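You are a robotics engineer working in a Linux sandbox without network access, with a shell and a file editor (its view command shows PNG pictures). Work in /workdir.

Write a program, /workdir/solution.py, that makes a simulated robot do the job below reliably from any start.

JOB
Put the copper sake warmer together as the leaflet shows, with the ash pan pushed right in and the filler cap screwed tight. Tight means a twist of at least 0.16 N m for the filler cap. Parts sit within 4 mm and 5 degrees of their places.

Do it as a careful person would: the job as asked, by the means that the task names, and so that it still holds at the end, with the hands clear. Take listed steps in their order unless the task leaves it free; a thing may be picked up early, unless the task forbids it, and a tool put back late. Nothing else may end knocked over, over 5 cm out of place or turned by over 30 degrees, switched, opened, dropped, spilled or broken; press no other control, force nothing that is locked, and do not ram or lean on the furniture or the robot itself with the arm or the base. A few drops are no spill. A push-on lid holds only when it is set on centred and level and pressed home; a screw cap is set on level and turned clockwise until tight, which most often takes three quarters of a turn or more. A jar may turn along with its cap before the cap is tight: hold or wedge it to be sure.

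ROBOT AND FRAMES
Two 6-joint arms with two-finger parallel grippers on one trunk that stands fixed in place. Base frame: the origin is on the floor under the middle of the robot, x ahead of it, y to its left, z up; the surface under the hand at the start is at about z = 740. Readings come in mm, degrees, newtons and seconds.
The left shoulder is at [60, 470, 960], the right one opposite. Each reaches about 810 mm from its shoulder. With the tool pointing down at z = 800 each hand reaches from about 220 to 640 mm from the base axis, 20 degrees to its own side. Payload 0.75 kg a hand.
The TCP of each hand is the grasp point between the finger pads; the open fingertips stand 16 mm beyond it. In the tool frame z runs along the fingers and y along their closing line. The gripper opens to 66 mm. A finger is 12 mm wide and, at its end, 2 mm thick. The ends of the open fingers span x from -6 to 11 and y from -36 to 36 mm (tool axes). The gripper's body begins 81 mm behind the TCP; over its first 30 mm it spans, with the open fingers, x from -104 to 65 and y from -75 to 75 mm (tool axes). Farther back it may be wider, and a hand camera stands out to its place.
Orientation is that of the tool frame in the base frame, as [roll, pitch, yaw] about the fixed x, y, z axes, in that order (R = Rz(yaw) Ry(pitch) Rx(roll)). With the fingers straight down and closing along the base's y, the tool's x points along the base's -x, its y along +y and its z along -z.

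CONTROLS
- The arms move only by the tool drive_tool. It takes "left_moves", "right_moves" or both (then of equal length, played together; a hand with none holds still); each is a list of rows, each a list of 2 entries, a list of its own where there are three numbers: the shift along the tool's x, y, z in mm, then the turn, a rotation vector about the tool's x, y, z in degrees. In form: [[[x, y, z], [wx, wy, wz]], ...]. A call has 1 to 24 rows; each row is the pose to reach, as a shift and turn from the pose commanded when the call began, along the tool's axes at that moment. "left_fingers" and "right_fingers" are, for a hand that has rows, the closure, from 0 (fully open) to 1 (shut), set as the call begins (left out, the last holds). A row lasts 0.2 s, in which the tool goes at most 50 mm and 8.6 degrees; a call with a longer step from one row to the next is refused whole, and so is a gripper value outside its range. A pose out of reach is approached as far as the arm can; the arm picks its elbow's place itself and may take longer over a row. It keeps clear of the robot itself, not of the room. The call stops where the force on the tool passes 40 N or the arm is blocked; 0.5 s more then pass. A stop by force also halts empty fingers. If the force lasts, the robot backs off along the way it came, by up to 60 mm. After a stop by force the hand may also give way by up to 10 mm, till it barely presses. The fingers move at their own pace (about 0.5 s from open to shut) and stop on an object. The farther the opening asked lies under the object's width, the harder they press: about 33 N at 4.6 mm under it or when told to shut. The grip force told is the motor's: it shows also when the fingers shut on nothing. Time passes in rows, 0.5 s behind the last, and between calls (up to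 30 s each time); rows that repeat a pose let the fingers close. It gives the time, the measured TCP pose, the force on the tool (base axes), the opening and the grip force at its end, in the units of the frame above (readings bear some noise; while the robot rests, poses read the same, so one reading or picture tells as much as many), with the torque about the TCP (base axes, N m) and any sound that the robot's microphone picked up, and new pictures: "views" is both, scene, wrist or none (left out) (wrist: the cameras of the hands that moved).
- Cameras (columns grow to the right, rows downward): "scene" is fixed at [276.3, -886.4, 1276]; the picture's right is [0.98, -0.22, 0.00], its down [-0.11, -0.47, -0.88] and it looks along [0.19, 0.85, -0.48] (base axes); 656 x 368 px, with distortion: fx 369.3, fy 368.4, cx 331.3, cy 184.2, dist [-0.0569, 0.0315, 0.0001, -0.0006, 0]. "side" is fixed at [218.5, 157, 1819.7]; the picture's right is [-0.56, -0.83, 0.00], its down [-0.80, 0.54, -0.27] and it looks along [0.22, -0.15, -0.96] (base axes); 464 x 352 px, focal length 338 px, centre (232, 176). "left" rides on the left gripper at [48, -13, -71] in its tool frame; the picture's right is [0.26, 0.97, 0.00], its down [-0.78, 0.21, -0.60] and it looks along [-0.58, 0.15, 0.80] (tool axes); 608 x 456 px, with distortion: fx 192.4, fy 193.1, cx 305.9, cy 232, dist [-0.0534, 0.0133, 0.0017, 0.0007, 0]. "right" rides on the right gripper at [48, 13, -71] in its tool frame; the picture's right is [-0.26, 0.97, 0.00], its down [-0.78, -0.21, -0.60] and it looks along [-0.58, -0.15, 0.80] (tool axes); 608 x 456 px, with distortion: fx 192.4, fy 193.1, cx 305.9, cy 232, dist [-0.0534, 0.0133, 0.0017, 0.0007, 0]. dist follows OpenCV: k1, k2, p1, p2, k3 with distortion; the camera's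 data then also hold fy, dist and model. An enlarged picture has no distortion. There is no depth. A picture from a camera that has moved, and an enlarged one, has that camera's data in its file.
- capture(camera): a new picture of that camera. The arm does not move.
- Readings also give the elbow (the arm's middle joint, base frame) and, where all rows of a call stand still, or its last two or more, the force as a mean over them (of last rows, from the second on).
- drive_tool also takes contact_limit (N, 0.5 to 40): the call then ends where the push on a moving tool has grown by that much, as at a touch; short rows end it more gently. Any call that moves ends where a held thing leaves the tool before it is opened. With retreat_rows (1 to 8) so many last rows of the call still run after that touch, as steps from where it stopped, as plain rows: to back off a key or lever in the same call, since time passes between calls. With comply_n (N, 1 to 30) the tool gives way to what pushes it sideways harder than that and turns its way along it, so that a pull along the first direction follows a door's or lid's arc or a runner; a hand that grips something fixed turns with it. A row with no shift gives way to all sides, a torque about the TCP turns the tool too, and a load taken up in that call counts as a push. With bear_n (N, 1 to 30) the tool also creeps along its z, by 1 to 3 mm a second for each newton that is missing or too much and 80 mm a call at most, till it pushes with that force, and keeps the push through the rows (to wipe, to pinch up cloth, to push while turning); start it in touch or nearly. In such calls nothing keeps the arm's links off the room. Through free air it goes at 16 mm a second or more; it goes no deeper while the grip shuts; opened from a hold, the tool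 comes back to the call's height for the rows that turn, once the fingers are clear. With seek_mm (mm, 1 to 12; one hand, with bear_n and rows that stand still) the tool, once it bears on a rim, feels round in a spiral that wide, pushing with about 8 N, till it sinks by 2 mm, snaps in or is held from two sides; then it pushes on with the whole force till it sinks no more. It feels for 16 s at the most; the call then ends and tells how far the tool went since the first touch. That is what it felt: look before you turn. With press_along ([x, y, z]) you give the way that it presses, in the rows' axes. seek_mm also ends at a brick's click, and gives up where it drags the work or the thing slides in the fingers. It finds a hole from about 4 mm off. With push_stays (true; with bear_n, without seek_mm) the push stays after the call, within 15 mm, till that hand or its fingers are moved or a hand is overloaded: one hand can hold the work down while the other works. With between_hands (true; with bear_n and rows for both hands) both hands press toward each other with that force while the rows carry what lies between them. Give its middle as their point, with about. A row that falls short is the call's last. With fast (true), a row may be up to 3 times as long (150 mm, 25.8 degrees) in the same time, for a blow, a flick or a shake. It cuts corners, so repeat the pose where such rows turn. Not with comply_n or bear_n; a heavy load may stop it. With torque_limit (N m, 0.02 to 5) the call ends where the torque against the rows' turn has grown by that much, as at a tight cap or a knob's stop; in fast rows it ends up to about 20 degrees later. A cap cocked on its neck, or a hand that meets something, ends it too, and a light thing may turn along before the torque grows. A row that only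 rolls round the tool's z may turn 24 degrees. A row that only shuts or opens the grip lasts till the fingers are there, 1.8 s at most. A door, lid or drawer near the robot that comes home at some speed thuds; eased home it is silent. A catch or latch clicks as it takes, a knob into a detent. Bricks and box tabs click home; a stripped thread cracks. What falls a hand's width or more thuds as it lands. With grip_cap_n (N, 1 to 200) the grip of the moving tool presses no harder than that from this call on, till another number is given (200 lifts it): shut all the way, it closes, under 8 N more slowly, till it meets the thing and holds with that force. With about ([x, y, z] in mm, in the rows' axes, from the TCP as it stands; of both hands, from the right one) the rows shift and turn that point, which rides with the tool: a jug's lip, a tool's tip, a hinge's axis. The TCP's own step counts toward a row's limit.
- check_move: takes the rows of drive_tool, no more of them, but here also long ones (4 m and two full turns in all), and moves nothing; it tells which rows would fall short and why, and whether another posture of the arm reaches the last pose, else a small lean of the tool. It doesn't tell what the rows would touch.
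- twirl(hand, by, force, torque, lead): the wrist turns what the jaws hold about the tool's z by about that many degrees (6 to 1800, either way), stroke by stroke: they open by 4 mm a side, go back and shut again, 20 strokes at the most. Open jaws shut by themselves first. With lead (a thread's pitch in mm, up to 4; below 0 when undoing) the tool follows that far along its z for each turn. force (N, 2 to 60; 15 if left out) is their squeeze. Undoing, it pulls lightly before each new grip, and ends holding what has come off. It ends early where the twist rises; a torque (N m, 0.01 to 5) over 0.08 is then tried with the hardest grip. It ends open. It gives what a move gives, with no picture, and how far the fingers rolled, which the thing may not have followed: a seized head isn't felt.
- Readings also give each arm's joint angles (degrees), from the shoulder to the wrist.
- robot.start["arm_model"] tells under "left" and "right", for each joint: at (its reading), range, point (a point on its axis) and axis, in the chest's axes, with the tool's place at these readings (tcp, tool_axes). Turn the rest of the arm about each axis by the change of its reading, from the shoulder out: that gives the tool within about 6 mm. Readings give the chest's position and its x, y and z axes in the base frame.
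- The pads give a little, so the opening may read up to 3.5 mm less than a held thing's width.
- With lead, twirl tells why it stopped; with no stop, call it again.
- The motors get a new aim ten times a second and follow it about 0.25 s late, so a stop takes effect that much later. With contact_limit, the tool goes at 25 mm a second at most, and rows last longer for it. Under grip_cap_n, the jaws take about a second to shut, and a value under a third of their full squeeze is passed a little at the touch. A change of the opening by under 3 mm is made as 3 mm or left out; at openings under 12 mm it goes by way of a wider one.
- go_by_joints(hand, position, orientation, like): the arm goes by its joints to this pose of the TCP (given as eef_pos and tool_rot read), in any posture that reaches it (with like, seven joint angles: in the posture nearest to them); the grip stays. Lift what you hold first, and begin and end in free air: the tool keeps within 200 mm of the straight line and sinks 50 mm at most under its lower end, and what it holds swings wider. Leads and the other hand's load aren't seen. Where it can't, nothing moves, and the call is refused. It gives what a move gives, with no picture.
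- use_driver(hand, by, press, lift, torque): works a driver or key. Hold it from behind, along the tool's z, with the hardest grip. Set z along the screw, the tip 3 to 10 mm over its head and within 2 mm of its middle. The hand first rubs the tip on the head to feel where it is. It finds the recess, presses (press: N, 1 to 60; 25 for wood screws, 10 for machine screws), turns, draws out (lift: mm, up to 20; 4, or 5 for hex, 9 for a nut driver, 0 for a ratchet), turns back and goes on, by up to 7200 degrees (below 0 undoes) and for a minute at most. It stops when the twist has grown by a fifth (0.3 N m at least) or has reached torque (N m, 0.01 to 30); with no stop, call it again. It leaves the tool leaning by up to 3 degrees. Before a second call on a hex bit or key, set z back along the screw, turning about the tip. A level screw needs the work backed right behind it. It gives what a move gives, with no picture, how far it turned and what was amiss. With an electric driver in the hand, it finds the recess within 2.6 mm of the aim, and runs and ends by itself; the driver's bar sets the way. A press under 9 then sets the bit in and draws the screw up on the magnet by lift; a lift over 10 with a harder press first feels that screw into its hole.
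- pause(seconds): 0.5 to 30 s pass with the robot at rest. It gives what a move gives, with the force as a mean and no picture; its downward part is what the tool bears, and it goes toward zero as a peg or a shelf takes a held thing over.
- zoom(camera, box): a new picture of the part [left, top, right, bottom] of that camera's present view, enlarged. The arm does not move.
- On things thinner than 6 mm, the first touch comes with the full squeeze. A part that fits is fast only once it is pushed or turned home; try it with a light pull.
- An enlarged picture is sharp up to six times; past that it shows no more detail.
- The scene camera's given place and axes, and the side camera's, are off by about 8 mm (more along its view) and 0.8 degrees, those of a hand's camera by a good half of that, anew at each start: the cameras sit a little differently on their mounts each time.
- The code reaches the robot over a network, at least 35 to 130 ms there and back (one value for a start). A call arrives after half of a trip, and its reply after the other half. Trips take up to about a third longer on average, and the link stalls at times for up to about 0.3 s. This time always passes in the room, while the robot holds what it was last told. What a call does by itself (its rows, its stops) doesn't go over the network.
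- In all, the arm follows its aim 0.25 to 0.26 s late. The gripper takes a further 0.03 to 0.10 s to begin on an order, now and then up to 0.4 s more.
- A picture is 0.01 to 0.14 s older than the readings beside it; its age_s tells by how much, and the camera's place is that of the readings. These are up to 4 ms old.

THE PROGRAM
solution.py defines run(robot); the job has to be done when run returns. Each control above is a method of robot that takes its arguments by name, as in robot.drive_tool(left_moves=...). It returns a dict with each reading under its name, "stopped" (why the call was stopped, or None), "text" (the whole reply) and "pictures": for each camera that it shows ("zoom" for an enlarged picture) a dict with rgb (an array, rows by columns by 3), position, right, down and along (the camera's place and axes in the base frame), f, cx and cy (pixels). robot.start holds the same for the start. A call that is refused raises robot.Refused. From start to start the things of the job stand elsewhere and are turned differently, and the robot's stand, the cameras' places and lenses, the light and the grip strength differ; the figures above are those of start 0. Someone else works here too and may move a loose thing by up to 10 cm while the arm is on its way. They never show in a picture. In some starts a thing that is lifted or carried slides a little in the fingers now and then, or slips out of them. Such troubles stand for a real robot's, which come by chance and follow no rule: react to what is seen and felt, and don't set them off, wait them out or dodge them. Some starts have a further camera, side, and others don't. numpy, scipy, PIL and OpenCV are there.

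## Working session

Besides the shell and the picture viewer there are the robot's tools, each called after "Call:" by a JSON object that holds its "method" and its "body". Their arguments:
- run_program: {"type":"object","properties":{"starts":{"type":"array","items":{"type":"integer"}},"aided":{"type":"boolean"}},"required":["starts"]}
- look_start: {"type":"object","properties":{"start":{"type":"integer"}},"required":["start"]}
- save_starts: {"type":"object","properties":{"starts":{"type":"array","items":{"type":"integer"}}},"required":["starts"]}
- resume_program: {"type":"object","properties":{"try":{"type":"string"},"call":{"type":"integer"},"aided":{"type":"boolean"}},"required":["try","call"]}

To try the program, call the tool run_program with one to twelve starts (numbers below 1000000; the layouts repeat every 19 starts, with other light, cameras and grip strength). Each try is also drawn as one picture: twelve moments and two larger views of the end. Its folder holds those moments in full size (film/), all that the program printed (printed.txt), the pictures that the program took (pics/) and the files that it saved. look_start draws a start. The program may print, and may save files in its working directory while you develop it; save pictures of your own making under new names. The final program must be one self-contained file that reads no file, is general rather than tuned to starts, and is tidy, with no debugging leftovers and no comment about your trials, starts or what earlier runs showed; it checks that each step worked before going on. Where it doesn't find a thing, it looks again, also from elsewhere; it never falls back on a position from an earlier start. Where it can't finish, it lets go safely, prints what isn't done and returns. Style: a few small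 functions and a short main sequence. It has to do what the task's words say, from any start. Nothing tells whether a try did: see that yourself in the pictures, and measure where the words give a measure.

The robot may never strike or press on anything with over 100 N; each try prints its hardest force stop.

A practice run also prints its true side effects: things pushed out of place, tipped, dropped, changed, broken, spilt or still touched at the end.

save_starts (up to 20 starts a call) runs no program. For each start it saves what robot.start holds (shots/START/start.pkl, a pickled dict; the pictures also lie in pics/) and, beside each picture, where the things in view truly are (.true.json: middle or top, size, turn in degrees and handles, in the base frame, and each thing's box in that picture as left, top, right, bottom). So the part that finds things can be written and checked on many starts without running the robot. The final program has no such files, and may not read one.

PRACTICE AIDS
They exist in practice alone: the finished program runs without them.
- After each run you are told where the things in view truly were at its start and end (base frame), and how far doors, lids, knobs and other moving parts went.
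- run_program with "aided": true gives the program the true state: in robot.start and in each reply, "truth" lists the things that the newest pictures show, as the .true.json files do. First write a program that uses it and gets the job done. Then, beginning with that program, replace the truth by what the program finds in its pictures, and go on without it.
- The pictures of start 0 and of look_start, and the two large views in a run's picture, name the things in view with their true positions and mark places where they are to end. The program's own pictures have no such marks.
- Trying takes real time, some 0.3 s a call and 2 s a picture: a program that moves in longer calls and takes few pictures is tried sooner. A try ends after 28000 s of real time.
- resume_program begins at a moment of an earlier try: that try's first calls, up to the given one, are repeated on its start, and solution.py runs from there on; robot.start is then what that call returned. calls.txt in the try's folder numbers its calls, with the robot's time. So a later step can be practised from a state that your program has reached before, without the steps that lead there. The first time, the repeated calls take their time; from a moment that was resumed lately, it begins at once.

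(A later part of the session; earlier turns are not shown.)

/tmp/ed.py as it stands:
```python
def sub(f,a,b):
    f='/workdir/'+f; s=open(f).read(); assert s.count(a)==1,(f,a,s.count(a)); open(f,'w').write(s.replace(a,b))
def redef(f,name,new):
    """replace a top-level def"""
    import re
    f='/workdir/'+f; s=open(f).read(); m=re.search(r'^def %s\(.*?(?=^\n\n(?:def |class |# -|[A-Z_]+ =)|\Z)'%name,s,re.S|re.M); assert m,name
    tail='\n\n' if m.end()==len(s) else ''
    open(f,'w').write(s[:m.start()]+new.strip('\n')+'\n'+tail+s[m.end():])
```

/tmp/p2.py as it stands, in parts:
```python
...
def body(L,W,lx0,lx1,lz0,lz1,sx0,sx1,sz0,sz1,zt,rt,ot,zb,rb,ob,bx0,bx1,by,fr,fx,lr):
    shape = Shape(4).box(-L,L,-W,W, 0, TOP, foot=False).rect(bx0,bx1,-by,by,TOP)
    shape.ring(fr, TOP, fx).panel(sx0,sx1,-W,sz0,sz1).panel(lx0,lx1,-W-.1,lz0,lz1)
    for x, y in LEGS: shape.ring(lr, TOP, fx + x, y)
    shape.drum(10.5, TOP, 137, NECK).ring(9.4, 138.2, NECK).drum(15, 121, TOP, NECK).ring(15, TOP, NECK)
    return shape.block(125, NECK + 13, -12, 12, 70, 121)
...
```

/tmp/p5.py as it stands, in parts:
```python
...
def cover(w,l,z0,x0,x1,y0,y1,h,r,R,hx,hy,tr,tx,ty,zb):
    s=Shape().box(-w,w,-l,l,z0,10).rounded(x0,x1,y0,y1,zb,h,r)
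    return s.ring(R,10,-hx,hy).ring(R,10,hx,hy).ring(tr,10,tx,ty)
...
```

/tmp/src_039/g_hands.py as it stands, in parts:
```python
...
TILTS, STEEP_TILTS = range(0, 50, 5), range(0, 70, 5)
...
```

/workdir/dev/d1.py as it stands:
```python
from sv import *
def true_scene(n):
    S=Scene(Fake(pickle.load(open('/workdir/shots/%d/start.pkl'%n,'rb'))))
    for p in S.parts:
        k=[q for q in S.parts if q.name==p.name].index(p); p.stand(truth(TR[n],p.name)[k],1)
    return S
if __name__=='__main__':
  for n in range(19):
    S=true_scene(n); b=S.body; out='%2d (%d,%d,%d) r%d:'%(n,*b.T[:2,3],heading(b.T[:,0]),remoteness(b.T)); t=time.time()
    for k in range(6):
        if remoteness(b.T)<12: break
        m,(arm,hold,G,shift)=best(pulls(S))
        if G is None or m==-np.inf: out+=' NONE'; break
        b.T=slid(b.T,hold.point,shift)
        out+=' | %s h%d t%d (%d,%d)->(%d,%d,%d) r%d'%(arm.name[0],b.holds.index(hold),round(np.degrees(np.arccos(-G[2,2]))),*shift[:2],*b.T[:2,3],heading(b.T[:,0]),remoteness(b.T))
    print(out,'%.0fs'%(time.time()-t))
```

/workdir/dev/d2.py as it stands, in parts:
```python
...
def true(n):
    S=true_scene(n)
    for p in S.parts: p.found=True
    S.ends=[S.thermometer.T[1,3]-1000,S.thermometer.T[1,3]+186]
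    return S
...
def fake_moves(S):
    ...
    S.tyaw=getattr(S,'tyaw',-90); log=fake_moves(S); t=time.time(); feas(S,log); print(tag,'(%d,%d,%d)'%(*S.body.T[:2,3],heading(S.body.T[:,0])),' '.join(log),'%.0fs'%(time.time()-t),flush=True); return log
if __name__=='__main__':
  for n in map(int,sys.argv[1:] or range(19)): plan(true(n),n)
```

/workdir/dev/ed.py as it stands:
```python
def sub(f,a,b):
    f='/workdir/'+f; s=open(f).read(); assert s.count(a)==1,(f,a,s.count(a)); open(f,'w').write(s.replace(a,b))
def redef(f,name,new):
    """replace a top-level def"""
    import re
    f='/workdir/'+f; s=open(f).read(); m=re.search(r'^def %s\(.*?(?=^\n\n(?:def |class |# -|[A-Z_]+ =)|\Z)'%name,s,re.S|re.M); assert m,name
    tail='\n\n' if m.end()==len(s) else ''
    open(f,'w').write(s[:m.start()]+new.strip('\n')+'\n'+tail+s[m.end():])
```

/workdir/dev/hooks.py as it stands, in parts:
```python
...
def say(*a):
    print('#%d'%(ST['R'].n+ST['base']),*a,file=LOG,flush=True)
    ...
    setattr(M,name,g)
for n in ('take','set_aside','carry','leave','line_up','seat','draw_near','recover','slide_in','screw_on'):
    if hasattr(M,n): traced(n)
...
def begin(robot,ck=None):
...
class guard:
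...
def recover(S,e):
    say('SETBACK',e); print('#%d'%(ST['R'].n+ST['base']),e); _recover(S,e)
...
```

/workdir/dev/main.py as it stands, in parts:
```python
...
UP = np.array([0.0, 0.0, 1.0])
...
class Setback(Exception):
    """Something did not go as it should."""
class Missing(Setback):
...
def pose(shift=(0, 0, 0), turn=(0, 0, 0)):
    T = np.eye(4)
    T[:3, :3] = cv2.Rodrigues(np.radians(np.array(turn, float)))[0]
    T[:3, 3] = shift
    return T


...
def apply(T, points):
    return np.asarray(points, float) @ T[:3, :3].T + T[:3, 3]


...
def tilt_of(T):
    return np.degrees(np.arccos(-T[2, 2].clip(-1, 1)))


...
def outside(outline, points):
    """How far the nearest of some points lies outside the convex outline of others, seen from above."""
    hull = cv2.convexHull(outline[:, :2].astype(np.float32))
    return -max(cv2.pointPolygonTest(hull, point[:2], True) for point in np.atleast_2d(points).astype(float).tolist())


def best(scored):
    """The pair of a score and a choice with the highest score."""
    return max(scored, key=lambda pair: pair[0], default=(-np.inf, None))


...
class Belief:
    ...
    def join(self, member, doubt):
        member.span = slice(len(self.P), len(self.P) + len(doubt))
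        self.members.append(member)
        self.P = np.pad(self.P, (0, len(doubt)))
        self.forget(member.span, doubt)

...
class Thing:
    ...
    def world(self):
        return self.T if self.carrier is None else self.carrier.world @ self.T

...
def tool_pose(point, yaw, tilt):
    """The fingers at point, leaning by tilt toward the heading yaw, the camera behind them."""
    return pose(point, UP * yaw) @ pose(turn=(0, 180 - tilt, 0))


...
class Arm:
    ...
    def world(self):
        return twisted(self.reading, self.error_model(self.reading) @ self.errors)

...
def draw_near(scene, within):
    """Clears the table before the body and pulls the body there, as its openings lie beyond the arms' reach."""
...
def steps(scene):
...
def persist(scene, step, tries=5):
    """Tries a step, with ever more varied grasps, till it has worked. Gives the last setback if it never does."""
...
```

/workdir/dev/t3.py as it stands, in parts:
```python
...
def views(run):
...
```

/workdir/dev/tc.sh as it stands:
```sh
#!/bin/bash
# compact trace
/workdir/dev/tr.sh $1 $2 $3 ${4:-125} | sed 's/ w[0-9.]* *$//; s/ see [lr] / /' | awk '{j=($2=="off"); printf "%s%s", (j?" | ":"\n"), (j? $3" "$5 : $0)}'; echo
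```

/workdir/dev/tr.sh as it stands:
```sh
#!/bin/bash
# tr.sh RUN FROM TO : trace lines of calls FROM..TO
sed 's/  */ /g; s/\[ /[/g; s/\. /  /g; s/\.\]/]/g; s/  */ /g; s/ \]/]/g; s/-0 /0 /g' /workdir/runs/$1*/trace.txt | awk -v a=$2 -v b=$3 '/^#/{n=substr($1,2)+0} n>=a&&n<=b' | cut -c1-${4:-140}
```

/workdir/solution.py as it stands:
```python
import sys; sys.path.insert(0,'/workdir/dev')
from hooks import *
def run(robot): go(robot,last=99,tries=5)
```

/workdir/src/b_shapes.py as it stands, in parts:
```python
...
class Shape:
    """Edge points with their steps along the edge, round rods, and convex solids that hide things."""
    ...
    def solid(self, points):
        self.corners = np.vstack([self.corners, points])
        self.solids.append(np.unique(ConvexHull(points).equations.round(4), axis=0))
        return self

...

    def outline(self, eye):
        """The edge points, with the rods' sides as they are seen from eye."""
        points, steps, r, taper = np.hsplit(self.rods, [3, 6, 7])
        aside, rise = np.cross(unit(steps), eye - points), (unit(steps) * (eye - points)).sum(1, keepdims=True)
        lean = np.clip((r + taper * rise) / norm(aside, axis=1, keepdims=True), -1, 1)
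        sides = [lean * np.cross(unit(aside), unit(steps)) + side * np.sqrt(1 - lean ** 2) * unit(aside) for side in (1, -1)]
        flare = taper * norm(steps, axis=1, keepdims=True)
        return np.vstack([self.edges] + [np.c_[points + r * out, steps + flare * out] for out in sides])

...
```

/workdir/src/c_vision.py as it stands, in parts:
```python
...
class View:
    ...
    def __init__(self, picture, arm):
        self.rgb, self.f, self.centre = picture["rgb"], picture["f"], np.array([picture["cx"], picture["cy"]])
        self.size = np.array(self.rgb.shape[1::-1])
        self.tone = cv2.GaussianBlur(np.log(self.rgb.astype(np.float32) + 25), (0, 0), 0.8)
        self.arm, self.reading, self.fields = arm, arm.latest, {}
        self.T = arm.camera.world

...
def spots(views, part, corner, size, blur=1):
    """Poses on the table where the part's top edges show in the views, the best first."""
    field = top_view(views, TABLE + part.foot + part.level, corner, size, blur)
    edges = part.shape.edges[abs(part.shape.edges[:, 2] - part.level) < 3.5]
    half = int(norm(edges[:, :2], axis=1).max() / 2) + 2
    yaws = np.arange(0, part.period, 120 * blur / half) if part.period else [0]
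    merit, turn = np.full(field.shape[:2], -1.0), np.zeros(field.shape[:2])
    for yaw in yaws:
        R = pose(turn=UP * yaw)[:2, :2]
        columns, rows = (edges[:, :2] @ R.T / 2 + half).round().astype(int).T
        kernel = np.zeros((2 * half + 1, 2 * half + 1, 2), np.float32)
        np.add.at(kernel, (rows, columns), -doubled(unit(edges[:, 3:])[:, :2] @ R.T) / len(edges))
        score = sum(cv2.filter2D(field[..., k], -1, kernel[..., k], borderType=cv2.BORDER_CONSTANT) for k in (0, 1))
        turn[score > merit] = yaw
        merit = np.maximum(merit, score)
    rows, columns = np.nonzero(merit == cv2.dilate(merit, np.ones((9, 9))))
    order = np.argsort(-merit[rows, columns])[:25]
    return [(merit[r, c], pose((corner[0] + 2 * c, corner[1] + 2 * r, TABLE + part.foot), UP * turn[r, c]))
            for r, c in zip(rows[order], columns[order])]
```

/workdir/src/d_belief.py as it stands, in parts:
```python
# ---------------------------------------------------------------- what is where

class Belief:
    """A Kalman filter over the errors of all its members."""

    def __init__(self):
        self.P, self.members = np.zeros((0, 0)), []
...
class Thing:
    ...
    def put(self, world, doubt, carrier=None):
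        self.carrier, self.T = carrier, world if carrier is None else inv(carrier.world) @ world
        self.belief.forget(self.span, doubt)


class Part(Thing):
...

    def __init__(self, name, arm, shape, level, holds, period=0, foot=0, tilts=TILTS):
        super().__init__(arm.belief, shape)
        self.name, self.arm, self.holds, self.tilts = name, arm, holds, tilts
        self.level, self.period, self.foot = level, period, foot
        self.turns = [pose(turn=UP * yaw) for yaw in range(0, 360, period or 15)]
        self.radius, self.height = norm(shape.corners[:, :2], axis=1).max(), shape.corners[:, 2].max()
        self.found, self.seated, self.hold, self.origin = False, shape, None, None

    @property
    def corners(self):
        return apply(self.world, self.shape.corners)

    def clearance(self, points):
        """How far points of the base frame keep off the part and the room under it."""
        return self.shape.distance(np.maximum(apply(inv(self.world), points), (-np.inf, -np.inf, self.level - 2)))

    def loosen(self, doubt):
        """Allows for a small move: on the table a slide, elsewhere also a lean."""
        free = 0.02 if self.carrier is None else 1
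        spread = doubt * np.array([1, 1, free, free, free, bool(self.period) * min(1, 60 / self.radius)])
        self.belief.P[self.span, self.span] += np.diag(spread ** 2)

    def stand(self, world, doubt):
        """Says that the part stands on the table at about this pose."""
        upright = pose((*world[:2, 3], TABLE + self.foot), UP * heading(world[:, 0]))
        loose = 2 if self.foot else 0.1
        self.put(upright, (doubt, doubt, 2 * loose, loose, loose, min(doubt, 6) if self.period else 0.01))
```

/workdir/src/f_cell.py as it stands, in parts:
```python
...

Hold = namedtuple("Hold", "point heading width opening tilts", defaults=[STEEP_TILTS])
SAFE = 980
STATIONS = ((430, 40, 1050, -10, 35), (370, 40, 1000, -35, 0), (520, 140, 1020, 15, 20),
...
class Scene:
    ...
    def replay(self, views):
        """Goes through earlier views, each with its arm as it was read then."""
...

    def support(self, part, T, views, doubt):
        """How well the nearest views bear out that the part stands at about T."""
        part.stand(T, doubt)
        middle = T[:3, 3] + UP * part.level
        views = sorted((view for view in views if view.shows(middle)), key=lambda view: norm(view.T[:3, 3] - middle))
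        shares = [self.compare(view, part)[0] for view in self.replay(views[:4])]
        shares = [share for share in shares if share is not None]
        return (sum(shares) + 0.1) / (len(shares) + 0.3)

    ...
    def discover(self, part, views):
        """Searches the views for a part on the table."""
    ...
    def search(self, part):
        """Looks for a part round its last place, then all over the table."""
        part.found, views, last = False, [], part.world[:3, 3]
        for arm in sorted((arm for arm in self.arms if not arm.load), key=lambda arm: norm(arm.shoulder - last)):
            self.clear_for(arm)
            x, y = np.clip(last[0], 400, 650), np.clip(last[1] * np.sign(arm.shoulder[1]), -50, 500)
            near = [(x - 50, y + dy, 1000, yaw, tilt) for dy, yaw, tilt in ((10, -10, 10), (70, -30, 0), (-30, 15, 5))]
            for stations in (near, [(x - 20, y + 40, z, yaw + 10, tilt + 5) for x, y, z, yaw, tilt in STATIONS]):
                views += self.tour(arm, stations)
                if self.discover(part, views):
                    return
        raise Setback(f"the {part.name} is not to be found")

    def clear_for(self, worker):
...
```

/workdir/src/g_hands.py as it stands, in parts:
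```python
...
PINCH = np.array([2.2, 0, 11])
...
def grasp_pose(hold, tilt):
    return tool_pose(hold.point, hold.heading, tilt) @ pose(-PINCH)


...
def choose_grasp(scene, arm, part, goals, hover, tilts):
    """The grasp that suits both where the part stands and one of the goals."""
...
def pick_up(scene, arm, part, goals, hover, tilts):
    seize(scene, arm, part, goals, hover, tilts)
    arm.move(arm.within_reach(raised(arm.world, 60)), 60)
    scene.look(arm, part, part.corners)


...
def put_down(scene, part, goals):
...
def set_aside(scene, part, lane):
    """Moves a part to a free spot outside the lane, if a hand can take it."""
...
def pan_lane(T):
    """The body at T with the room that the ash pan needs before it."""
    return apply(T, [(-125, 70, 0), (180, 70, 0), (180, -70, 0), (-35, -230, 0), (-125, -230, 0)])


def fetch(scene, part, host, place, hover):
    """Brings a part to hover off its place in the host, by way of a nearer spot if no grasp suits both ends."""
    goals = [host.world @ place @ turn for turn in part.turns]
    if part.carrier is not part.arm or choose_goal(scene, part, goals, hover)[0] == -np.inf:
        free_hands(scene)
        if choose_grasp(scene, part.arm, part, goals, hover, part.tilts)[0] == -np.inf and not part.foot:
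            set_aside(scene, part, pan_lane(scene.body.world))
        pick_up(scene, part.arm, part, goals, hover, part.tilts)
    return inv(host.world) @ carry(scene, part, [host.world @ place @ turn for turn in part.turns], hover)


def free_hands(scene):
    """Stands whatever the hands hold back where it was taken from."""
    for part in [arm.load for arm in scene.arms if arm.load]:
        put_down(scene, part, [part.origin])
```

View /tmp/m.png

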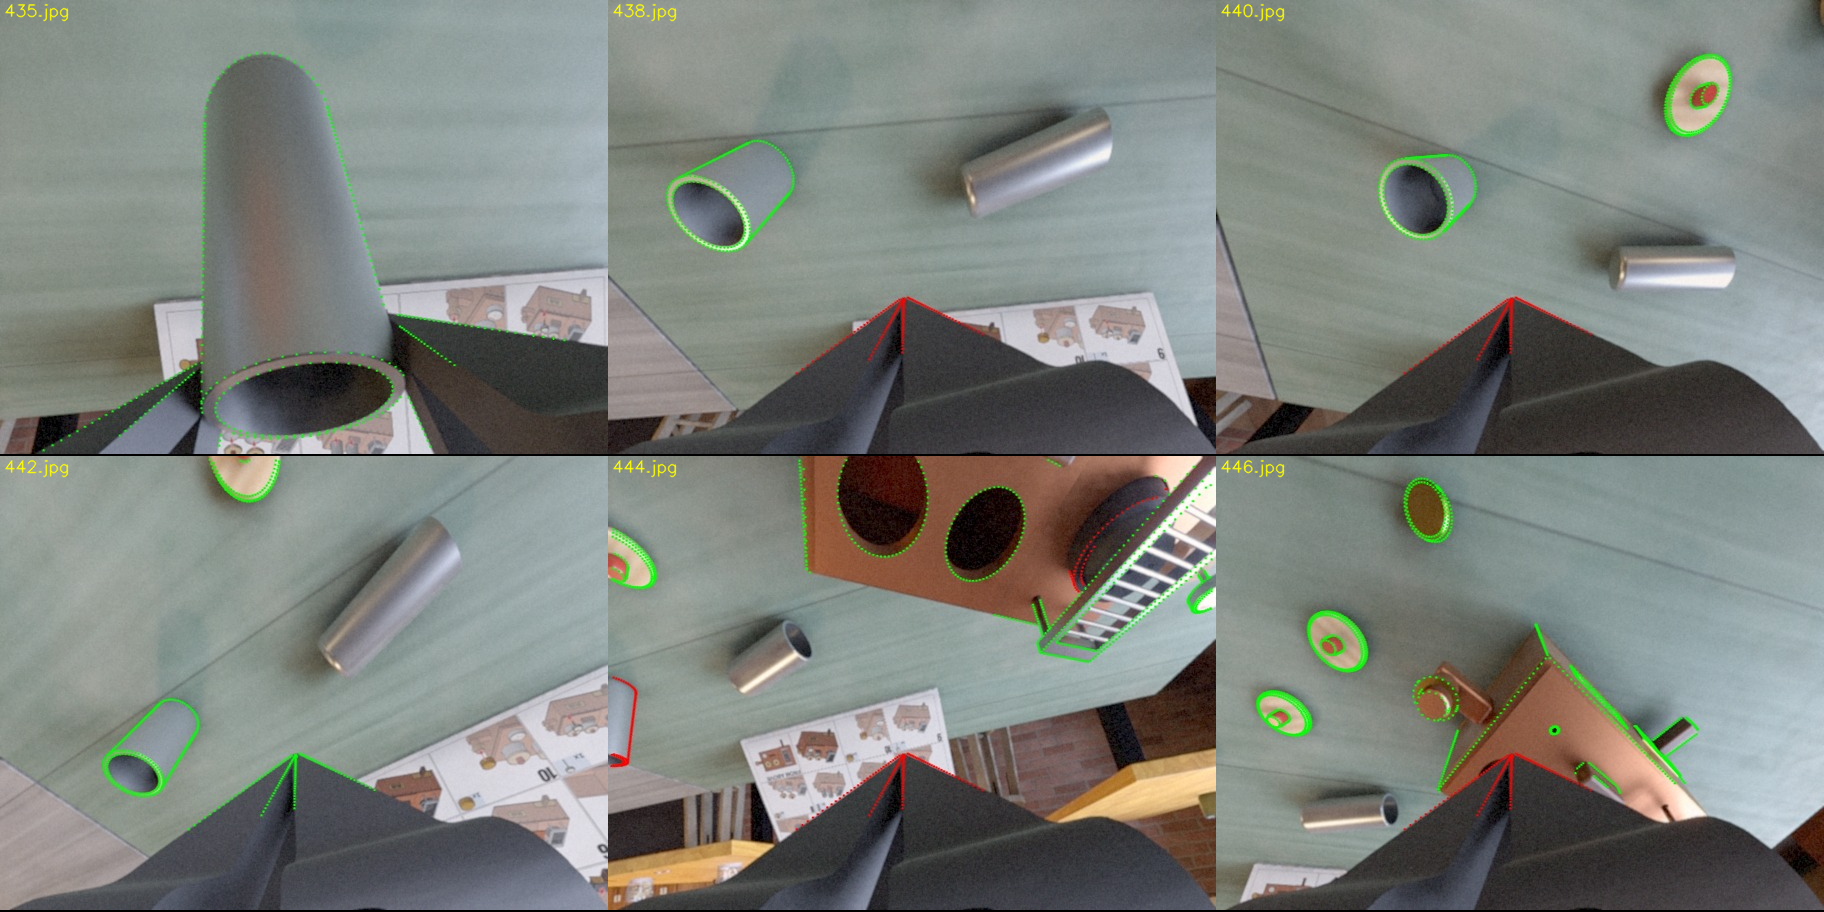

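```bash
cd /workdir && grep -n "seat beaker bath\|DONE a beaker$" runs/053_start55/trace.txt; a=$(grep "carry beaker" runs/053_start55/trace.txt | awk '{print $1}' | tr -d '#' | tr '\n' ' '); echo $a; grep "line_up beaker bath" runs/053_start55/trace.txt | awk '{printf "%s ",$1}'
```

```text
604:#432 seat beaker bath cover
817:#524 DONE a beaker
819:#524 seat beaker bath cover
884:#557 DONE a beaker
61 81 445 535 569 595
#449 #461 #474 #488 #502 #510 #539 
```

```bash
cd /workdir && dev/tc.sh 053_start55 443 524 130 | cut -c1-175
```

```text
#443 grip 0 -> 47.6
#444 mv r [0 0 60] miss [-1.6 -1.8 -4.5 -0.3 0.5 -0.5] F [2 0 -11]
#445 beaker 0.72 n223 [-0.3 0 0.8 0.3 -0.4 -0]
#445 carry beaker
#446 mv r [0 0 140] miss [-2.3 0.8 0.8 0.3 -0.2 0.2] F [3 1 -6]
#447 mv r [-72 410 -1] miss [-1.3 0.2 -7.8 -1.6 -0.1 0.3] F [-5 -5 -3]
#448 mv r [1 0 -34] miss [1.2 -0.3 -1.8 -0.2 0.2 -0] F [17 16 2]
#449 body 0.82 n36 [-0.1 -0.5 0.2 0 0 -0.1]
#449 beaker 0.59/0.59/0.59 n224 [-0.3 0 0.7 -0.1 -0.1 -0]
#449 bath cover 0.65 n76 [0.4 -0.2 1 -0.2 0 -0.2]
#449 line_up beaker bath cover
#450 body 0.84 n21 [0.1 -0.1 0 0 0 0]
#450 beaker 0.74 n155 [0 0 0.1 0 0 0]
#450 bath cover 0.72 n73 [0.2 0 0.2 -0.1 -0.1 0] | 0.8 22.0
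#451 mv r [0 0 -13] miss [0.9 -0.2 1.1 0.2 -0.1 -0] F [1 2 3]
#452 body 0.82 n22 [0.1 -0.1 0 0 0 0]
#452 beaker 0.68 n186 [0 0 0 0 0 -0]
#452 bath cover 0.73 n70 [0.1 0 0 -0.2 -0.1 0.1] | 0.9 9.8
#453 mv r [0 0 -6] miss [0.6 -1 -0.5 0 0 -0] F [1 1 2]
#454 body 0.84 n23 [0.1 0 0 0 0 0]
#454 beaker 0.57/0.66 n224 [0.7 -0.9 -1.5 -0.2 0.6 -0]
#454 bath cover 0.68 n62 [0 0 0.1 -0.1 -0.1 0] | 1.8 1.5
#455 mv r [-1 0 1] miss [0.7 -0.9 -1.1 -0.2 -0.1 -0.2] F [17 15 0]
#456 body 0.83 n23 [-0.1 0 0 0 0 -0]
#456 beaker 0.65 n224 [0 0 0 0 0 0]
#456 bath cover 0.74 n56 [-0.3 0.1 0.1 0 0 0] | 1.7 1.2
#457 mv r [0 1 1] miss [0.1 0.7 1.6 0.3 0 0] F [-11 -11 -6]
#458 body 0.84 n22 [-0.1 0.1 0.1 0 0 -0]
#458 beaker 0.65 n223 [0 0 0 0 0 -0]
#458 bath cover 0.70 n68 [0 -0.1 0 -0.1 0 0] | 0.8 4.6
#459 mv r [0 0 -9] miss [0.6 1.4 1.1 0.4 0 -0.1] F [7 8 9] w47.6 f2 
#460 body 0.84 n23 [0.1 -0.3 -0.1 -0.1 0 -0]
#460 beaker 0.57/0.64 n194 [-4.2 0.1 0.1 0 2.4 -0]
#460 bath cover 0.70 n46 [-0.1 0 -0.1 0 0 0] | 2.9 -2.4
#461 mv r [0 0 10] miss [0.4 0.6 -0.2 0.1 0.2 0.1] F [3 3 -8]
#461 line_up beaker bath cover
#462 body 0.88 n22 [0.5 0.1 0.1 -0.1 0 0]
#462 beaker 0.66 n201 [-0.1 0.1 0.1 0 0 -0]
#462 bath cover 0.70 n53 [0.1 0 0.2 -0.1 0 -0] | 3.4 7.0
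#463 mv r [0 -2 -4] miss [0.1 -2.1 -0.6 -0.1 0.3 -0.5] F [15 14 0]
#464 body 0.90 n23 [0 0 0.1 0 0 0]
#464 beaker 0.62 n223 [0 0 0 0 0 0]
#464 bath cover 0.70 n49 [-0.2 -0.2 0 0 0.1 0] | 3.0 1.8
#465 mv r [0 0 10] miss [0.7 0 0.4 0.2 -0.4 0] F [2 2 -8]
#466 mv r [0 2 -6] miss [-0.5 -1 0.6 -0.1 0.2 0.1] F [-5 -5 -2]
#467 body 0.83 n23 [0.1 -0.1 0 0 0 0]
#467 beaker 0.65 n200 [0.1 0 0.1 0 -0.1 -0]
#467 bath cover 0.74 n60 [0 -0.1 0 -0.1 0 0] | 1.8 7.4
#468 mv r [1 1 -4] miss [-0.4 0.1 -1.5 -0.3 0.2 0.3] F [-7 -5 -0]
#469 body 0.83 n23 [0.1 -0.2 0 0 0 0]
#469 beaker 0.63 n223 [-0.1 0.1 -0.1 0 0.1 0]
#469 bath cover 0.72 n47 [0.1 0 0 0 0.1 0] | 1.8 1.4
#470 mv r [1 0 1] miss [1.4 1 -0.4 -0.1 -0.1 -0] F [15 15 -1]
#471 body 0.94 n24 [0 0.1 0 0 0 -0]
#471 beaker 0.62 n223 [0 -0.1 0 0 0 0]
#471 bath cover 0.68 n69 [0 0.2 0.1 -0.1 0 0] | 1.1 1.7
#472 mv r [-1 0 -6] miss [-1.1 -1.2 1.5 0.1 0 0.1] F [10 9 -1] w47.6 f2 
#473 body 0.93 n24 [-0.7 -0.1 0.1 0 0 0]
#473 beaker 0.65 n194 [0.2 0 0 0 -0.1 -0]
#473 bath cover 0.68 n47 [0.8 0 0.4 0 0.2 -0] | 1.8 -2.9
#474 mv r [0 0 10] miss [0.5 -0.9 0.5 0.1 -0.2 -0.3] F [2 3 -8]
#474 line_up beaker bath cover
#475 body 0.84 n23 [0.2 0.1 -0.1 0 0 -0]
#475 beaker 0.66 n204 [0.1 0.1 0 0 -0.1 0]
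#475 bath cover 0.72 n60 [0.3 -0.1 0.2 -0.1 -0.1 0] | 2.4 7.6
#476 mv r [2 2 -5] miss [0.3 -0.1 3 0.2 -0.4 -0.2] F [-12 -10 -6]
#477 body 0.84 n23 [-0.4 -0.3 -0.2 -0.1 0.1 -0]
#477 beaker 0.65 n210 [0.1 -0.1 0 0 0 -0]
#477 bath cover 0.73 n68 [-0.2 0 0 0 0 0] | 0.5 6.5
#478 mv r [1 0 -4] miss [-0.4 0.4 0.3 0.2 0.1 0.3] F [-12 -10 -4]
#479 body 0.77 n23 [0.1 0 0 0 0 0]
#479 beaker 0.62 n223 [0 0 0 0 0 -0]
#479 bath cover 0.71 n59 [0 -0.1 -0.1 -0.1 0 0] | 1.0 3.1
#480 mv r [1 0 -1] miss [-0.2 -0.2 0.5 -0.2 -0.1 -0.2] F [-10 -11 -5]
#481 body 0.89 n23 [-0.1 0 0 0 0 0]
#481 beaker 0.62 n223 [0 0 0 0 0 -0]
#481 bath cover 0.70 n47 [0 0.1 0 0 0.1 0] | 1.2 2.7
#482 mv r [1 0 -0] miss [1.2 1.4 1.5 0.3 -0.3 -0.1] F [-1 -1 0]
#483 body 0.89 n25 [0 0 0 0 0 0]
#483 beaker 0.62 n223 [0 0 0 0 0 -0]
#483 bath cover 0.71 n71 [-0.1 -0.1 -0.1 0 0 0] | 2.0 3.9
#484 mv r [0 -1 -1] miss [-0.1 0.3 0.5 0 0.3 0.4] F [-8 -8 -4]
#485 body 0.85 n27 [0 0 0 0 0 -0]
#485 beaker 0.64 n223 [0 0.1 0 0 -0.1 0]
#485 bath cover 0.68 n50 [0.1 0 0 0 0.1 0] | 1.3 2.7
#486 mv r [0 0 -7] miss [0.6 1.6 1.4 0.5 0.1 -0] F [6 6 8] w47.6 f2 
#487 body 0.91 n24 [-0.3 -0.2 -0.2 0 0 -0]
#487 beaker 0.61 n195 [-2.4 -0.5 0.1 -0.3 1.5 0]
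#487 bath cover 0.64 n45 [0.1 0.1 0.1 0 0.1 0] | 1.3 -2.5
#488 mv r [0 0 10] miss [1.5 -1.2 -1.1 0 0 -0.4] F [3 4 -9]
#488 line_up beaker bath cover
#489 body 0.86 n26 [0.2 -0.1 0 0 0 -0]
#489 beaker 0.67 n201 [-1.1 0.2 0.3 0.1 0.4 -0]
#489 bath cover 0.68 n50 [0.2 0 0.2 0 0 0] | 2.6 6.5
#490 mv r [-2 0 -4] miss [0.1 -1.1 -1.1 -0.2 0.1 0.1] F [15 15 -0]
#491 body 0.88 n24 [-0.1 0 0 0 0 -0]
#491 beaker 0.61 n224 [-0.1 0 0.1 0 0 0]
#491 bath cover 0.69 n48 [-0.1 0.1 0.1 0 0.1 0.1] | 2.1 1.2
#492 mv r [0 1 1] miss [1 0.2 0.3 0.2 -0.2 0] F [-7 -7 -3]
#493 body 0.88 n24 [0.2 -0.2 0 0 0 0]
#493 beaker 0.61 n224 [-0.1 0 0.1 0 0 0]
#493 bath cover 0.70 n65 [0 -0.3 -0.2 -0.1 0 0] | 1.0 2.8
#494 mv r [0 0 -0] miss [1.4 0.2 1.2 0.3 -0.3 -0.1] F [-10 -11 -5]
#495 body 0.93 n26 [-0.1 0.1 0 0 0 -0]
#495 beaker 0.61 n224 [-0.1 0 0 0 0 0]
#495 bath cover 0.71 n63 [0.1 0.1 -0.1 0 0 -0] | 1.3 3.8
#496 mv r [0 0 -1] miss [0.2 1.1 1.3 0.3 0 -0.1] F [-7 -5 -4]
#497 body 0.88 n24 [-0.1 0 0 0 0 -0]
#497 beaker 0.60 n224 [0 0 0 0 0 -0]
#497 bath cover 0.71 n67 [-0.1 0 0 0 0 0] | 1.2 3.7
#498 mv r [0 0 -1] miss [-0.1 0.1 1.7 0 0.1 0.1] F [-6 -6 -2]
#499 body 0.90 n25 [0 0 0 0 0 0]
#499 beaker 0.61 n224 [0 0 0 0 0 0]
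#499 bath cover 0.71 n63 [0 0 0 0 0 0] | 0.9 4.0
#500 mv r [2 -1 -8] miss [-0.8 1.4 2.4 -0.1 0.2 -0] F [-1 -1 8] w47.6 f2 
#501 body 0.89 n24 [0.1 -0.2 0.2 0 0 0]
#501 beaker 0.63 n196 [-2.1 -0.3 -0.2 -0.2 1.4 0]
#501 bath cover 0.66 n47 [-0.1 0 0.1 0 0.1 0] | 2.9 -2.2
#502 mv r [0 0 10] miss [0.7 -0.4 0.4 -0.3 0.2 0.2] F [3 2 -8]
#502 line_up beaker bath cover
#503 body 0.95 n28 [0.5 0.5 -0.2 0 -0.1 0]
#503 beaker 0.66 n198 [-0.9 0.1 0.2 0 0.3 -0]
#503 bath cover 0.67 n45 [-0.1 0 0.1 0 0 -0.1] | 5.3 8.5
#504 mv r [2 -2 -5] miss [-0.1 -0.4 -1 0.2 0 0.1] F [14 13 -2]
#505 body 0.84 n23 [0.2 -0.1 0 0 0 0]
#505 beaker 0.63 n225 [-0.1 0 0.1 0 0 -0]
#505 bath cover 0.68 n39 [0.2 0 0.3 0.1 0.1 0] | 1.0 1.8
#506 mv r [1 1 1] miss [0.5 0 -1 0 -0.2 -0.4] F [-8 -8 -6]
#507 body 0.86 n23 [0.1 -0.1 0.1 0 0 0]
#507 beaker 0.64 n225 [-0.1 0 0.1 0 0 0]
#507 bath cover 0.71 n53 [0.4 0 0.3 0 0 -0] | 0.5 1.2
#508 mv r [-1 1 -5] miss [0.5 0 1.9 -0.1 -0.2 0.2] F [4 5 8] w47.4 f2 
#509 body 0.91 n23 [0.1 0.1 -0.1 0 0 -0]
#509 beaker 0.65 n196 [-1.5 -0.3 -0.2 -0.1 1 0]
#509 bath cover 0.70 n44 [-0.2 0 0.5 0.1 0 0.1] | 2.1 -2.6
#510 mv r [0 0 10] miss [0.8 0.3 2.1 0.3 -0.1 0.3] F [2 3 -8]
#510 line_up beaker bath cover
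#511 body 0.96 n23 [-0.3 0.2 -0.8 0 -0.1 0]
#511 beaker 0.69 n223 [-1.9 0.3 -0.9 0.3 1.6 -0]
#511 bath cover 0.64 n38 [0.1 0.2 0.2 -0.2 0 -0.1] | 4.6 9.1
#512 mv r [1 0 -6] miss [-0.4 -0.9 0.2 -0.2 0 -0.1] F [14 12 -2]
#513 body 0.84 n23 [0.1 -0.1 0.2 0 0 0]
#513 beaker 0.66 n224 [0 0 0 0 0 -0]
#513 bath cover 0.76 n52 [0.1 -0.2 0.3 0.1 0 -0] | 1.6 3.2
#514 mv r [1 1 -1] miss [0.2 -0.6 0.9 -0.1 0.1 -0.2] F [-3 -4 -0]
#515 body 0.91 n23 [0 0 0 0 0 0]
#515 beaker 0.65 n224 [0.1 0 0 0 0 0]
#515 bath cover 0.72 n53 [0 -0.1 -0.1 0.1 0 -0] | 1.1 3.3
#516 mv r [0 1 -1] miss [0.4 0.4 0.7 0.1 -0.1 -0] F [-1 -1 2]
#517 body 0.89 n23 [0 0 0 0 0 -0]
#517 beaker 0.67 n224 [0 0.1 0 0 0 -0]
#517 bath cover 0.71 n57 [-0.1 0 -0.1 0.1 0.1 -0] | 0.2 3.2
#518 mv r [-2 0 -7] miss [-0.1 0 -4 -0.5 0.1 0.5] F [3 2 3] w47.6 f2 
#519 body 0.91 n25 [-0.2 0 0.1 0 0 0]
#519 beaker 0.64 n189 [-0.4 1.1 0.2 0.3 -0.6 -0]
#519 bath cover 0.70 n45 [1.2 0 0.6 0 0.1 0] | 1.7 -8.6
#520 mv r [1 1 -79] miss [0.4 0.3 1.3 0.5 0.3 0.5] F [2 2 4] w47.4 f1 
#520 leave beaker bath cover
#521 mv r [0 0 0] miss [1.1 1.1 -0.1 0.3 -0.3 -0.1] F [-3 -4 1]
#522 grip 62 -> 62.3
#523 mv r [-13 -17 37] miss [-0.8 1.5 5.7 0.4 -0.3 0.2] F [10 10 -4]
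#524 body 0.78 n36 [-0.1 0 0.2 0 0 0]
#524 bath cover 0.72 n117 [-0.2 -0.2 -1.2 0.5 0 -0.1]
#524 beaker 0.63 n134 [0.6 -0.5 -1 -0.4 0.9 -0] | 0.7 -1.0
#524 LEFT beaker [0.6 -0.4 -1 -0.3 0.9 -0]
#524 DONE a beaker
#524 CHECKPOINT 8
#524 seat beaker bath cover
#524 take right beaker tilt25 hd15
```

```bash
cd /workdir && cp -r src /tmp/src_053 && cp -r src dev/src_053 && cd dev && cat > _e.py <<'EOF'
from ed import *
sub('src/b_shapes.py','''    def outline(self, eye):''','''    def moved(self, T):
        """A copy of a convex shape at the pose T."""
        shape = Shape().solid(apply(T, self.corners))
        shape.edges, shape.rods = (np.c_[apply(T, rows[:, :3]), rows[:, 3:6] @ T[:3, :3].T, rows[:, 6:]]
                                   for rows in (self.edges, self.rods))
        return shape

    def outline(self, eye):''')
sub('src/c_vision.py','''    edges = part.shape.edges[abs(part.shape.edges[:, 2] - part.level) < 3.5]
''','''    edges = part.shape.edges if part.lying is None else part.shape.outline(1e4 * UP)
    edges = edges[abs(edges[:, 2] - part.level) < 3.5]
''')
sub('src/d_belief.py','''    def __init__(self, name, arm, shape, level, holds, period=0, foot=0, tilts=TILTS):
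        super().__init__(arm.belief, shape)
        self.name, self.arm, self.holds, self.tilts = name, arm, holds, tilts
        self.level, self.period, self.foot = level, period, foot
        self.turns = [pose(turn=UP * yaw) for yaw in range(0, 360, period or 15)]
        self.radius, self.height = norm(shape.corners[:, :2], axis=1).max(), shape.corners[:, 2].max()
        self.found, self.seated, self.hold, self.origin = False, shape, None, None
''','''    def __init__(self, name, arm, shape, level, holds, period=0, foot=0, tilts=TILTS):
        super().__init__(arm.belief, shape)
        self.name, self.arm, self.foot, self.seated = name, arm, foot, shape
        self.found, self.hold, self.origin = False, None, None
        self.upright = shape, level, holds, period, tilts
        self.describe(*self.upright)

    def describe(self, shape, level, holds, period, tilts, lying=None):
        self.shape, self.level, self.holds, self.period, self.tilts, self.lying = shape, level, holds, period, tilts, lying
        self.turns = [pose(turn=UP * yaw) for yaw in range(0, 360, period or 15)]
        self.radius, self.height = norm(shape.corners[:, :2], axis=1).max(), shape.corners[:, 2].max()

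    def topple(self):
        """Takes a tall round part as lying on its side, with its top toward x. Fingers that lean back can right it."""
        lying, hold = pose((-self.height / 2, 0, self.radius), (0, 90, 0)), self.holds[0]
        holds = [Hold((0, 0, self.radius), way, hold.width, 66, range(least, 70)) for way, least in ((0, -50), (180, 0))]
        self.describe(self.shape.moved(lying), self.radius, holds, 360, range(-50, -20, 5), lying)

    def rise(self):
        """Takes a fallen part by its upright description again."""
        if self.lying is not None:
            self.T = self.T @ self.lying
            self.describe(*self.upright)
''')
sub('src/d_belief.py','''# ---------------------------------------------------------------- what is where

''','''# ---------------------------------------------------------------- what is where

Hold = namedtuple("Hold", "point heading width opening tilts", defaults=[STEEP_TILTS])


''')
sub('src/f_cell.py','''Hold = namedtuple("Hold", "point heading width opening tilts", defaults=[STEEP_TILTS])
''','')
sub('src/f_cell.py','''    def support(self, part, T, views, doubt):''','''    def support(self, part, T, views, doubt, count=4):''')
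sub('src/f_cell.py','''self.replay(views[:4])]''','''self.replay(views[:count])]''')
sub('src/f_cell.py','''        """Looks for a part round its last place, then all over the table."""
''','''        """Looks for a part round its last place, then all over the table, and at last for it lying on its side."""
        part.rise()
''')
sub('src/f_cell.py','''        raise Setback(f"the {part.name} is not to be found")
''','''        if part in (self.pot, self.briquette, *self.beakers):
            part.topple()
            if self.discover(part, views):
                ways = part.world, part.world @ pose(turn=180 * UP)
                return part.stand(best((self.support(part, T, views, 3, len(views)), T) for T in ways)[1], 4)
        part.stand(pose(last), 20)
        raise Setback(f"the {part.name} is not to be found")
''')
sub('src/g_hands.py','''def fetch(scene, part, host, place, hover):
    """Brings a part to hover off its place in the host, by way of a nearer spot if no grasp suits both ends."""
''','''def stand_up(scene, part):
    """Stands a fallen part up where it lies, or at a better spot if no grasp suits both ends there."""
    turns = [pose(turn=UP * yaw) @ inv(part.lying) for yaw in range(0, 360, 15)]
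    free_hands(scene)
    if choose_grasp(scene, part.arm, part, [part.world @ turn for turn in turns], 25 * UP, part.tilts)[0] == -np.inf:
        set_aside(scene, part, pan_lane(scene.body.world))
    pick_up(scene, part.arm, part, [part.world @ turn for turn in turns], 25 * UP, part.tilts)
    part.rise()
    part.hold = part.hold._replace(point=UP * part.height / 2)
    part.put(part.world, (2, 2, 2, 3, 3, 0.01), part.arm)
    put_down(scene, part, [part.origin @ turn for turn in part.turns])


def fetch(scene, part, host, place, hover):
    """Brings a part to hover off its place in the host, by way of a nearer spot if no grasp suits both ends."""
    if part.lying is not None:
        stand_up(scene, part)
''')
sub('dev/hooks.py',"'set_aside',","'set_aside','stand_up',")
EOF
python3 _e.py && cat rec.py sv.py dbg.py build.py
```

```text
import pickle,time
class Recorder:
    """Passes calls on to the robot and keeps them."""
    def __init__(s,robot): s.robot=robot; s.start=robot.start; s.Refused=robot.Refused; s.n=0; s.file=open('log.pkl','wb'); s.put(('start',{},robot.start))
    def put(s,e): pickle.dump(e,s.file); s.file.flush()
    def __getattr__(s,name):
        if name.startswith('__'): raise AttributeError(name)
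        def f(**k):
            r=getattr(s.robot,name)(**k); s.n+=1; s.last=r; s.put((name,k,r)); return r
        return f
def entries(path):
    with open(path,'rb') as f:
        while True:
            try: yield pickle.load(f)
            except EOFError: return
from dbg import *
from rec import entries
from mont import mont
import glob,time
TR=pickle.load(open('/workdir/truth19.pkl','rb'))
def load(run,count=99):
    es=entries(run+'/log.pkl'); S=Scene(Fake(next(es)[2])); views=[]
    for name,k,r in es:
        if name=='drive_tool':
            for a in (S.left,S.right):
                if a.name+'_moves' in k: a.note(r)
        elif name=='zoom':
            a=getattr(S,k['camera']); views.append(View(r['pictures']['zoom'],a))
            if len(views)>=count: break
    return S,views,TR[int(run.split('start')[-1])%19]
def truth(tr,name): return [tpose(t) for t in tr if KEY[t['name']]==name]
import pickle,numpy as np,cv2
import build; M=build.load()
from main import *
np.set_printoptions(precision=2,suppress=True,linewidth=220)
KEY={'copper warmer body':'body','ash pan':'ash pan','iron fire pot':'fire pot','charcoal briquette':'briquette','snack grill':'grill','bath cover':'bath cover','tin beaker':'beaker','beaker lid':'beaker lid','sake thermometer':'thermometer','filler cap':'filler cap'}
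def tpose(t):
    T=pose([*t['centre'][:2],t['foot_top_z'][0]],[0,0,t['yaw']])
    return T@pose([-27.5,0,0]) if KEY[t['name']]=='body' else T
class Fake:
    def __init__(s,start): s.start=start
def overlay(S,view,things,k=1,gain=.6,text=''):
    im=(255*(view.rgb[:,:,::-1]/255.)**gain).astype(np.uint8); im=cv2.resize(im,None,fx=k,fy=k,interpolation=cv2.INTER_CUBIC)
    for th in things:
        th,T,col=th if isinstance(th,tuple) else (th,inv(view.arm.camera.world)@th.world,(0,255,0))
        E=visible(view,th.shape,T,S.screens(view.arm,th))
        for u in (view.pixels(apply(T,E[:,:3]))+.5)*k-.5: cv2.circle(im,tuple((u*16).round().astype(int)),10,col,-1,cv2.LINE_AA,4)
    cv2.putText(im,text,(4,im.shape[0]-8),0,.55,(0,255,255),1,cv2.LINE_AA)
    return im
def undistorted(p,f=None):
    K=np.array([[p['f'],0,p['cx']],[0,p['fy'],p['cy']],[0,0,1]]); K2=K.copy(); K2[1,1]=p['f']
    return dict(p,rgb=cv2.undistort(p['rgb'],K,np.array(p['dist']),None,K2))
import glob
def text(): return ''.join(open(f).read() for f in sorted(glob.glob('/workdir/src/[a-z]_*.py'))).rstrip()+'\n'
def load():
    open('/workdir/dev/main.py','w').write(text())
    import importlib,sys
    sys.path.insert(0,'/workdir/dev'); importlib.invalidate_caches()
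    return importlib.import_module('main')
```

```bash
cd /workdir/dev && cat > d4.py <<'EOF'
"""planning for fallen parts"""
from d2 import *
import copy
def case(seed):
    R=np.random.default_rng(seed); S=true(int(R.integers(19))); log=fake_moves(S); M.draw_near(S,12); log.clear()
    p=[S.pot,S.briquette,*S.beakers][R.choice(4,p=[.2,.1,.35,.35])]
    S.pan.put(S.body.world@pose((FIRE_HOLE,-47.4,12.6)),[1]*6,S.body)
    if p in S.beakers:
        for q,z in ((S.pot,66),(S.briquette,112),(S.grill,110)): q.put(S.body.world@pose((FIRE_HOLE,0,z)),[1]*6,S.body)
        S.cover.put(S.body.world@pose((BATH,0,119)),[1]*6,S.body)
    T0=p.world; p.topple()
    for _ in range(200):
        yaw=R.uniform(-180,180)
        p.stand(pose(T0[:3,3]+[*R.normal(0,45,2),0],UP*yaw),1)
        if all(min(outside(q.corners,p.corners),outside(p.corners,q.corners))>2 for q in S.parts if q is not p): break
    tag='%d %s (%d,%d,%d) d%d'%(seed,p.name,*p.T[:2,3],yaw,norm((p.T[:3,3]-p.arm.shoulder)[:2])); t=time.time()
    def pick_up(scene,arm,part,goals,hover,tilts):
        e,c=choose_grasp(scene,arm,part,goals,hover,tilts)
        if c is None or e==-np.inf: raise Setback('NONE')
        part.hold,G=c; part.origin=part.world; part.carrier=arm; part.T=inv(G); log.append(arm.name[0]+'t%d(%.0f)'%(round(tilt_of(G)),-e))
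    M.pick_up=pick_up
    try: M.stand_up(S,p)
    except Setback as e: log.append(str(e))
    print(tag,' '.join(log),'%.0fs'%(time.time()-t),flush=True)
if __name__=='__main__':
    for s in (range(int(sys.argv[1]),int(sys.argv[2])) if len(sys.argv)==3 else map(int,sys.argv[1:])): case(s)
EOF
(timeout 560 python3 d4.py 0 25 > /tmp/a.txt 2>&1 & timeout 560 python3 d4.py 25 50 > /tmp/b.txt 2>&1; wait; cat /tmp/a.txt /tmp/b.txt)
```

```text
0 briquette (531,233,-165) d527 lt10(3) NONE 0s
1 beaker (544,-471,-128) d484 rt45(5) 0s
2 briquette (287,337,113) d262 lt0(3) NONE 1s
3 briquette (371,236,108) d389 lt45(6) 0s
4 beaker (500,-242,-44) d496 rt25(6) 0s
5 beaker (645,-397,5) d590 rt15(3) rt25(8) 0s
6 beaker (639,-328,-47) d596 rt15(5) rt25(7) 0s
7 beaker (530,-458,99) d470 rt45(5) 0s
8 beaker (659,-301,-65) d622 NONE 2s
9 briquette (467,281,37) d449 lt15(12) lt45(8) 0s
10 briquette (339,221,118) d373 lt40(6) 0s
11 beaker (565,-283,36) d538 rt10(3) rt25(8) 0s
12 beaker (594,-491,-97) d535 rt40(6) 0s
13 beaker (574,-378,111) d521 rt45(5) 0s
14 beaker (456,-285,72) d437 rt15(2) rt25(5) 1s
15 beaker (528,-420,-56) d471 rt25(5) 0s
16 beaker (730,-73,-146) d778 NONE 2s
17 fire pot (497,227,20) d499 lt25(7) 0s
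18 beaker (658,-365,23) d607 NONE 2s
19 beaker (595,-401,-81) d539 rt30(6) 0s
20 beaker (632,-300,-136) d596 rt50(8) 0s
21 beaker (615,-242,75) d600 NONE 3s
22 fire pot (525,378,-148) d474 lt45(5) 0s
23 beaker (502,-303,-133) d472 rt45(5) 0s
24 beaker (635,-232,26) d622 rt10(8) rt35(8) 0s
25 fire pot (590,264,-110) d569 NONE 3s
26 briquette (597,317,-155) d558 lt0(6) NONE 1s
27 beaker (558,-283,-136) d531 rt45(5) 0s
28 beaker (603,-435,95) d544 rt25(9) 0s
29 beaker (674,-322,6) d631 rt20(3) rt25(8) 0s
30 beaker (578,-282,-146) d551 rt45(6) 0s
31 fire pot (513,425,62) d455 lt25(6) 0s
32 beaker (693,-297,170) d656 rt45(6) 0s
33 beaker (613,-291,-50) d581 rt15(4) rt25(7) 1s
34 beaker (650,-390,-92) d595 rt35(8) 0s
35 beaker (651,-234,156) d636 rt45(6) 0s
36 beaker (633,-166,141) d648 NONE 2s
37 beaker (645,-273,-155) d617 rt40(8) 0s
38 briquette (401,297,79) d382 lt45(6) 0s
39 beaker (654,-202,104) d651 NONE 2s
40 beaker (594,-353,159) d546 rt45(5) 0s
41 beaker (649,-508,-134) d590 rt45(5) 0s
42 beaker (623,-314,171) d584 rt45(5) 0s
43 fire pot (544,298,-99) d514 lt15(3) lt45(6) 1s
44 briquette (398,280,-33) d387 lt30(8) 0s
45 beaker (719,-331,94) d674 NONE 2s
46 fire pot (576,236,-81) d567 NONE 3s
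47 beaker (541,-482,-12) d481 rt25(7) 0s
48 beaker (651,-262,4) d626 rt15(5) rt25(8) 0s
49 beaker (538,-317,-38) d502 rt15(3) rt25(9) 1s
```

```bash
cd /workdir/dev && cat > _e.py <<'EOF'
from ed import *
sub('src/d_belief.py','''"point heading width opening tilts", defaults=[STEEP_TILTS])''','''"point heading width opening tilts bank", defaults=[STEEP_TILTS, 0])''')
sub('src/d_belief.py','''        holds = [Hold((0, 0, self.radius), way, hold.width, 66, range(least, 70)) for way, least in ((0, -50), (180, 0))]
''','''        holds = [Hold(UP * self.radius, way, hold.width, hold.opening, range(least, 50), bank)
                 for way, least in ((0, -50), (180, 0)) for bank in range(-30, 31, 15)]
''')
sub('src/g_hands.py','''    return tool_pose(hold.point, hold.heading, tilt) @ pose(-PINCH)
''','''    banked = pose(hold.point, UP * hold.heading) @ pose(turn=(hold.bank, 0, 0))
    return banked @ tool_pose(0 * UP, 0, tilt) @ pose(-PINCH)
''')
EOF
python3 _e.py; (timeout 560 python3 d4.py 0 25 > /tmp/a.txt 2>&1 & timeout 560 python3 d4.py 25 50 > /tmp/b.txt 2>&1; wait; cat /tmp/a.txt /tmp/b.txt | grep -E "NONE|t.*\) [lr]t|Error")
```

```text
2 briquette (287,337,113) d262 lt0(3) NONE 3s
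5 beaker (645,-397,5) d590 rt15(3) rt29(7) 1s
6 beaker (639,-328,-47) d596 rt18(4) rt38(10) 1s
9 briquette (467,281,37) d449 lt16(7) lt47(7) 1s
11 beaker (565,-283,36) d538 rt15(2) rt29(9) 1s
16 beaker (730,-73,-146) d778 NONE 5s
18 beaker (658,-365,23) d607 rt36(11) rt29(7) 0s
21 beaker (615,-242,75) d600 rt15(7) rt47(8) 1s
24 beaker (635,-232,26) d622 rt15(7) rt48(8) 0s
25 fire pot (590,264,-110) d569 lt30(10) lt38(6) 1s
26 briquette (597,317,-155) d558 lt5(6) lt42(11) 1s
29 beaker (674,-322,6) d631 rt20(3) rt29(7) 1s
33 beaker (613,-291,-50) d581 rt15(3) rt45(6) 2s
36 beaker (633,-166,141) d648 rt21(5) rt45(6) 1s
43 fire pot (544,298,-99) d514 lt15(2) lt29(9) 2s
45 beaker (719,-331,94) d674 rt30(8) rt29(7) 1s
46 fire pot (576,236,-81) d567 lt15(7) lt33(9) 1s
48 beaker (651,-262,4) d626 rt20(5) rt29(9) 1s
49 beaker (538,-317,-38) d502 rt15(2) rt29(7) 2s
```

```bash
cd /workdir && cat >> dev/hooks.py <<'EOF'
def go_missing(robot,ck,call,index,first,last,tries=3):
    """resumes after a part has slipped"""
    S=begin(robot,ck); ST['base']=call
    for a in S.arms: a.command=a.reading
    with guard():
        M.recover(S,Missing(S.parts[index]))
        for k,(name,step) in enumerate(M.steps(S)):
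            if not first<=k<=last: continue
            e=M.persist(S,step,tries)
            if e: say('GAVE UP',name,e); print('GAVE UP',name,e); break
            say('DONE',name)
        M.persist(S,partial(M.withdraw,S),2)
EOF
printf "import sys; sys.path.insert(0,'/workdir/dev')\nfrom hooks import *\ndef run(robot): go_missing(robot,'/workdir/runs/053_start46/ck_7.pkl',436,5,7,7)\n" > solution.py; cd dev; python3 -c "
from d1 import *
print([p.name for p in true_scene(0).parts])"
```

```text
['body', 'bath cover', 'ash pan', 'grill', 'fire pot', 'beaker', 'beaker', 'beaker lid', 'beaker lid', 'briquette', 'thermometer', 'filler cap']
```

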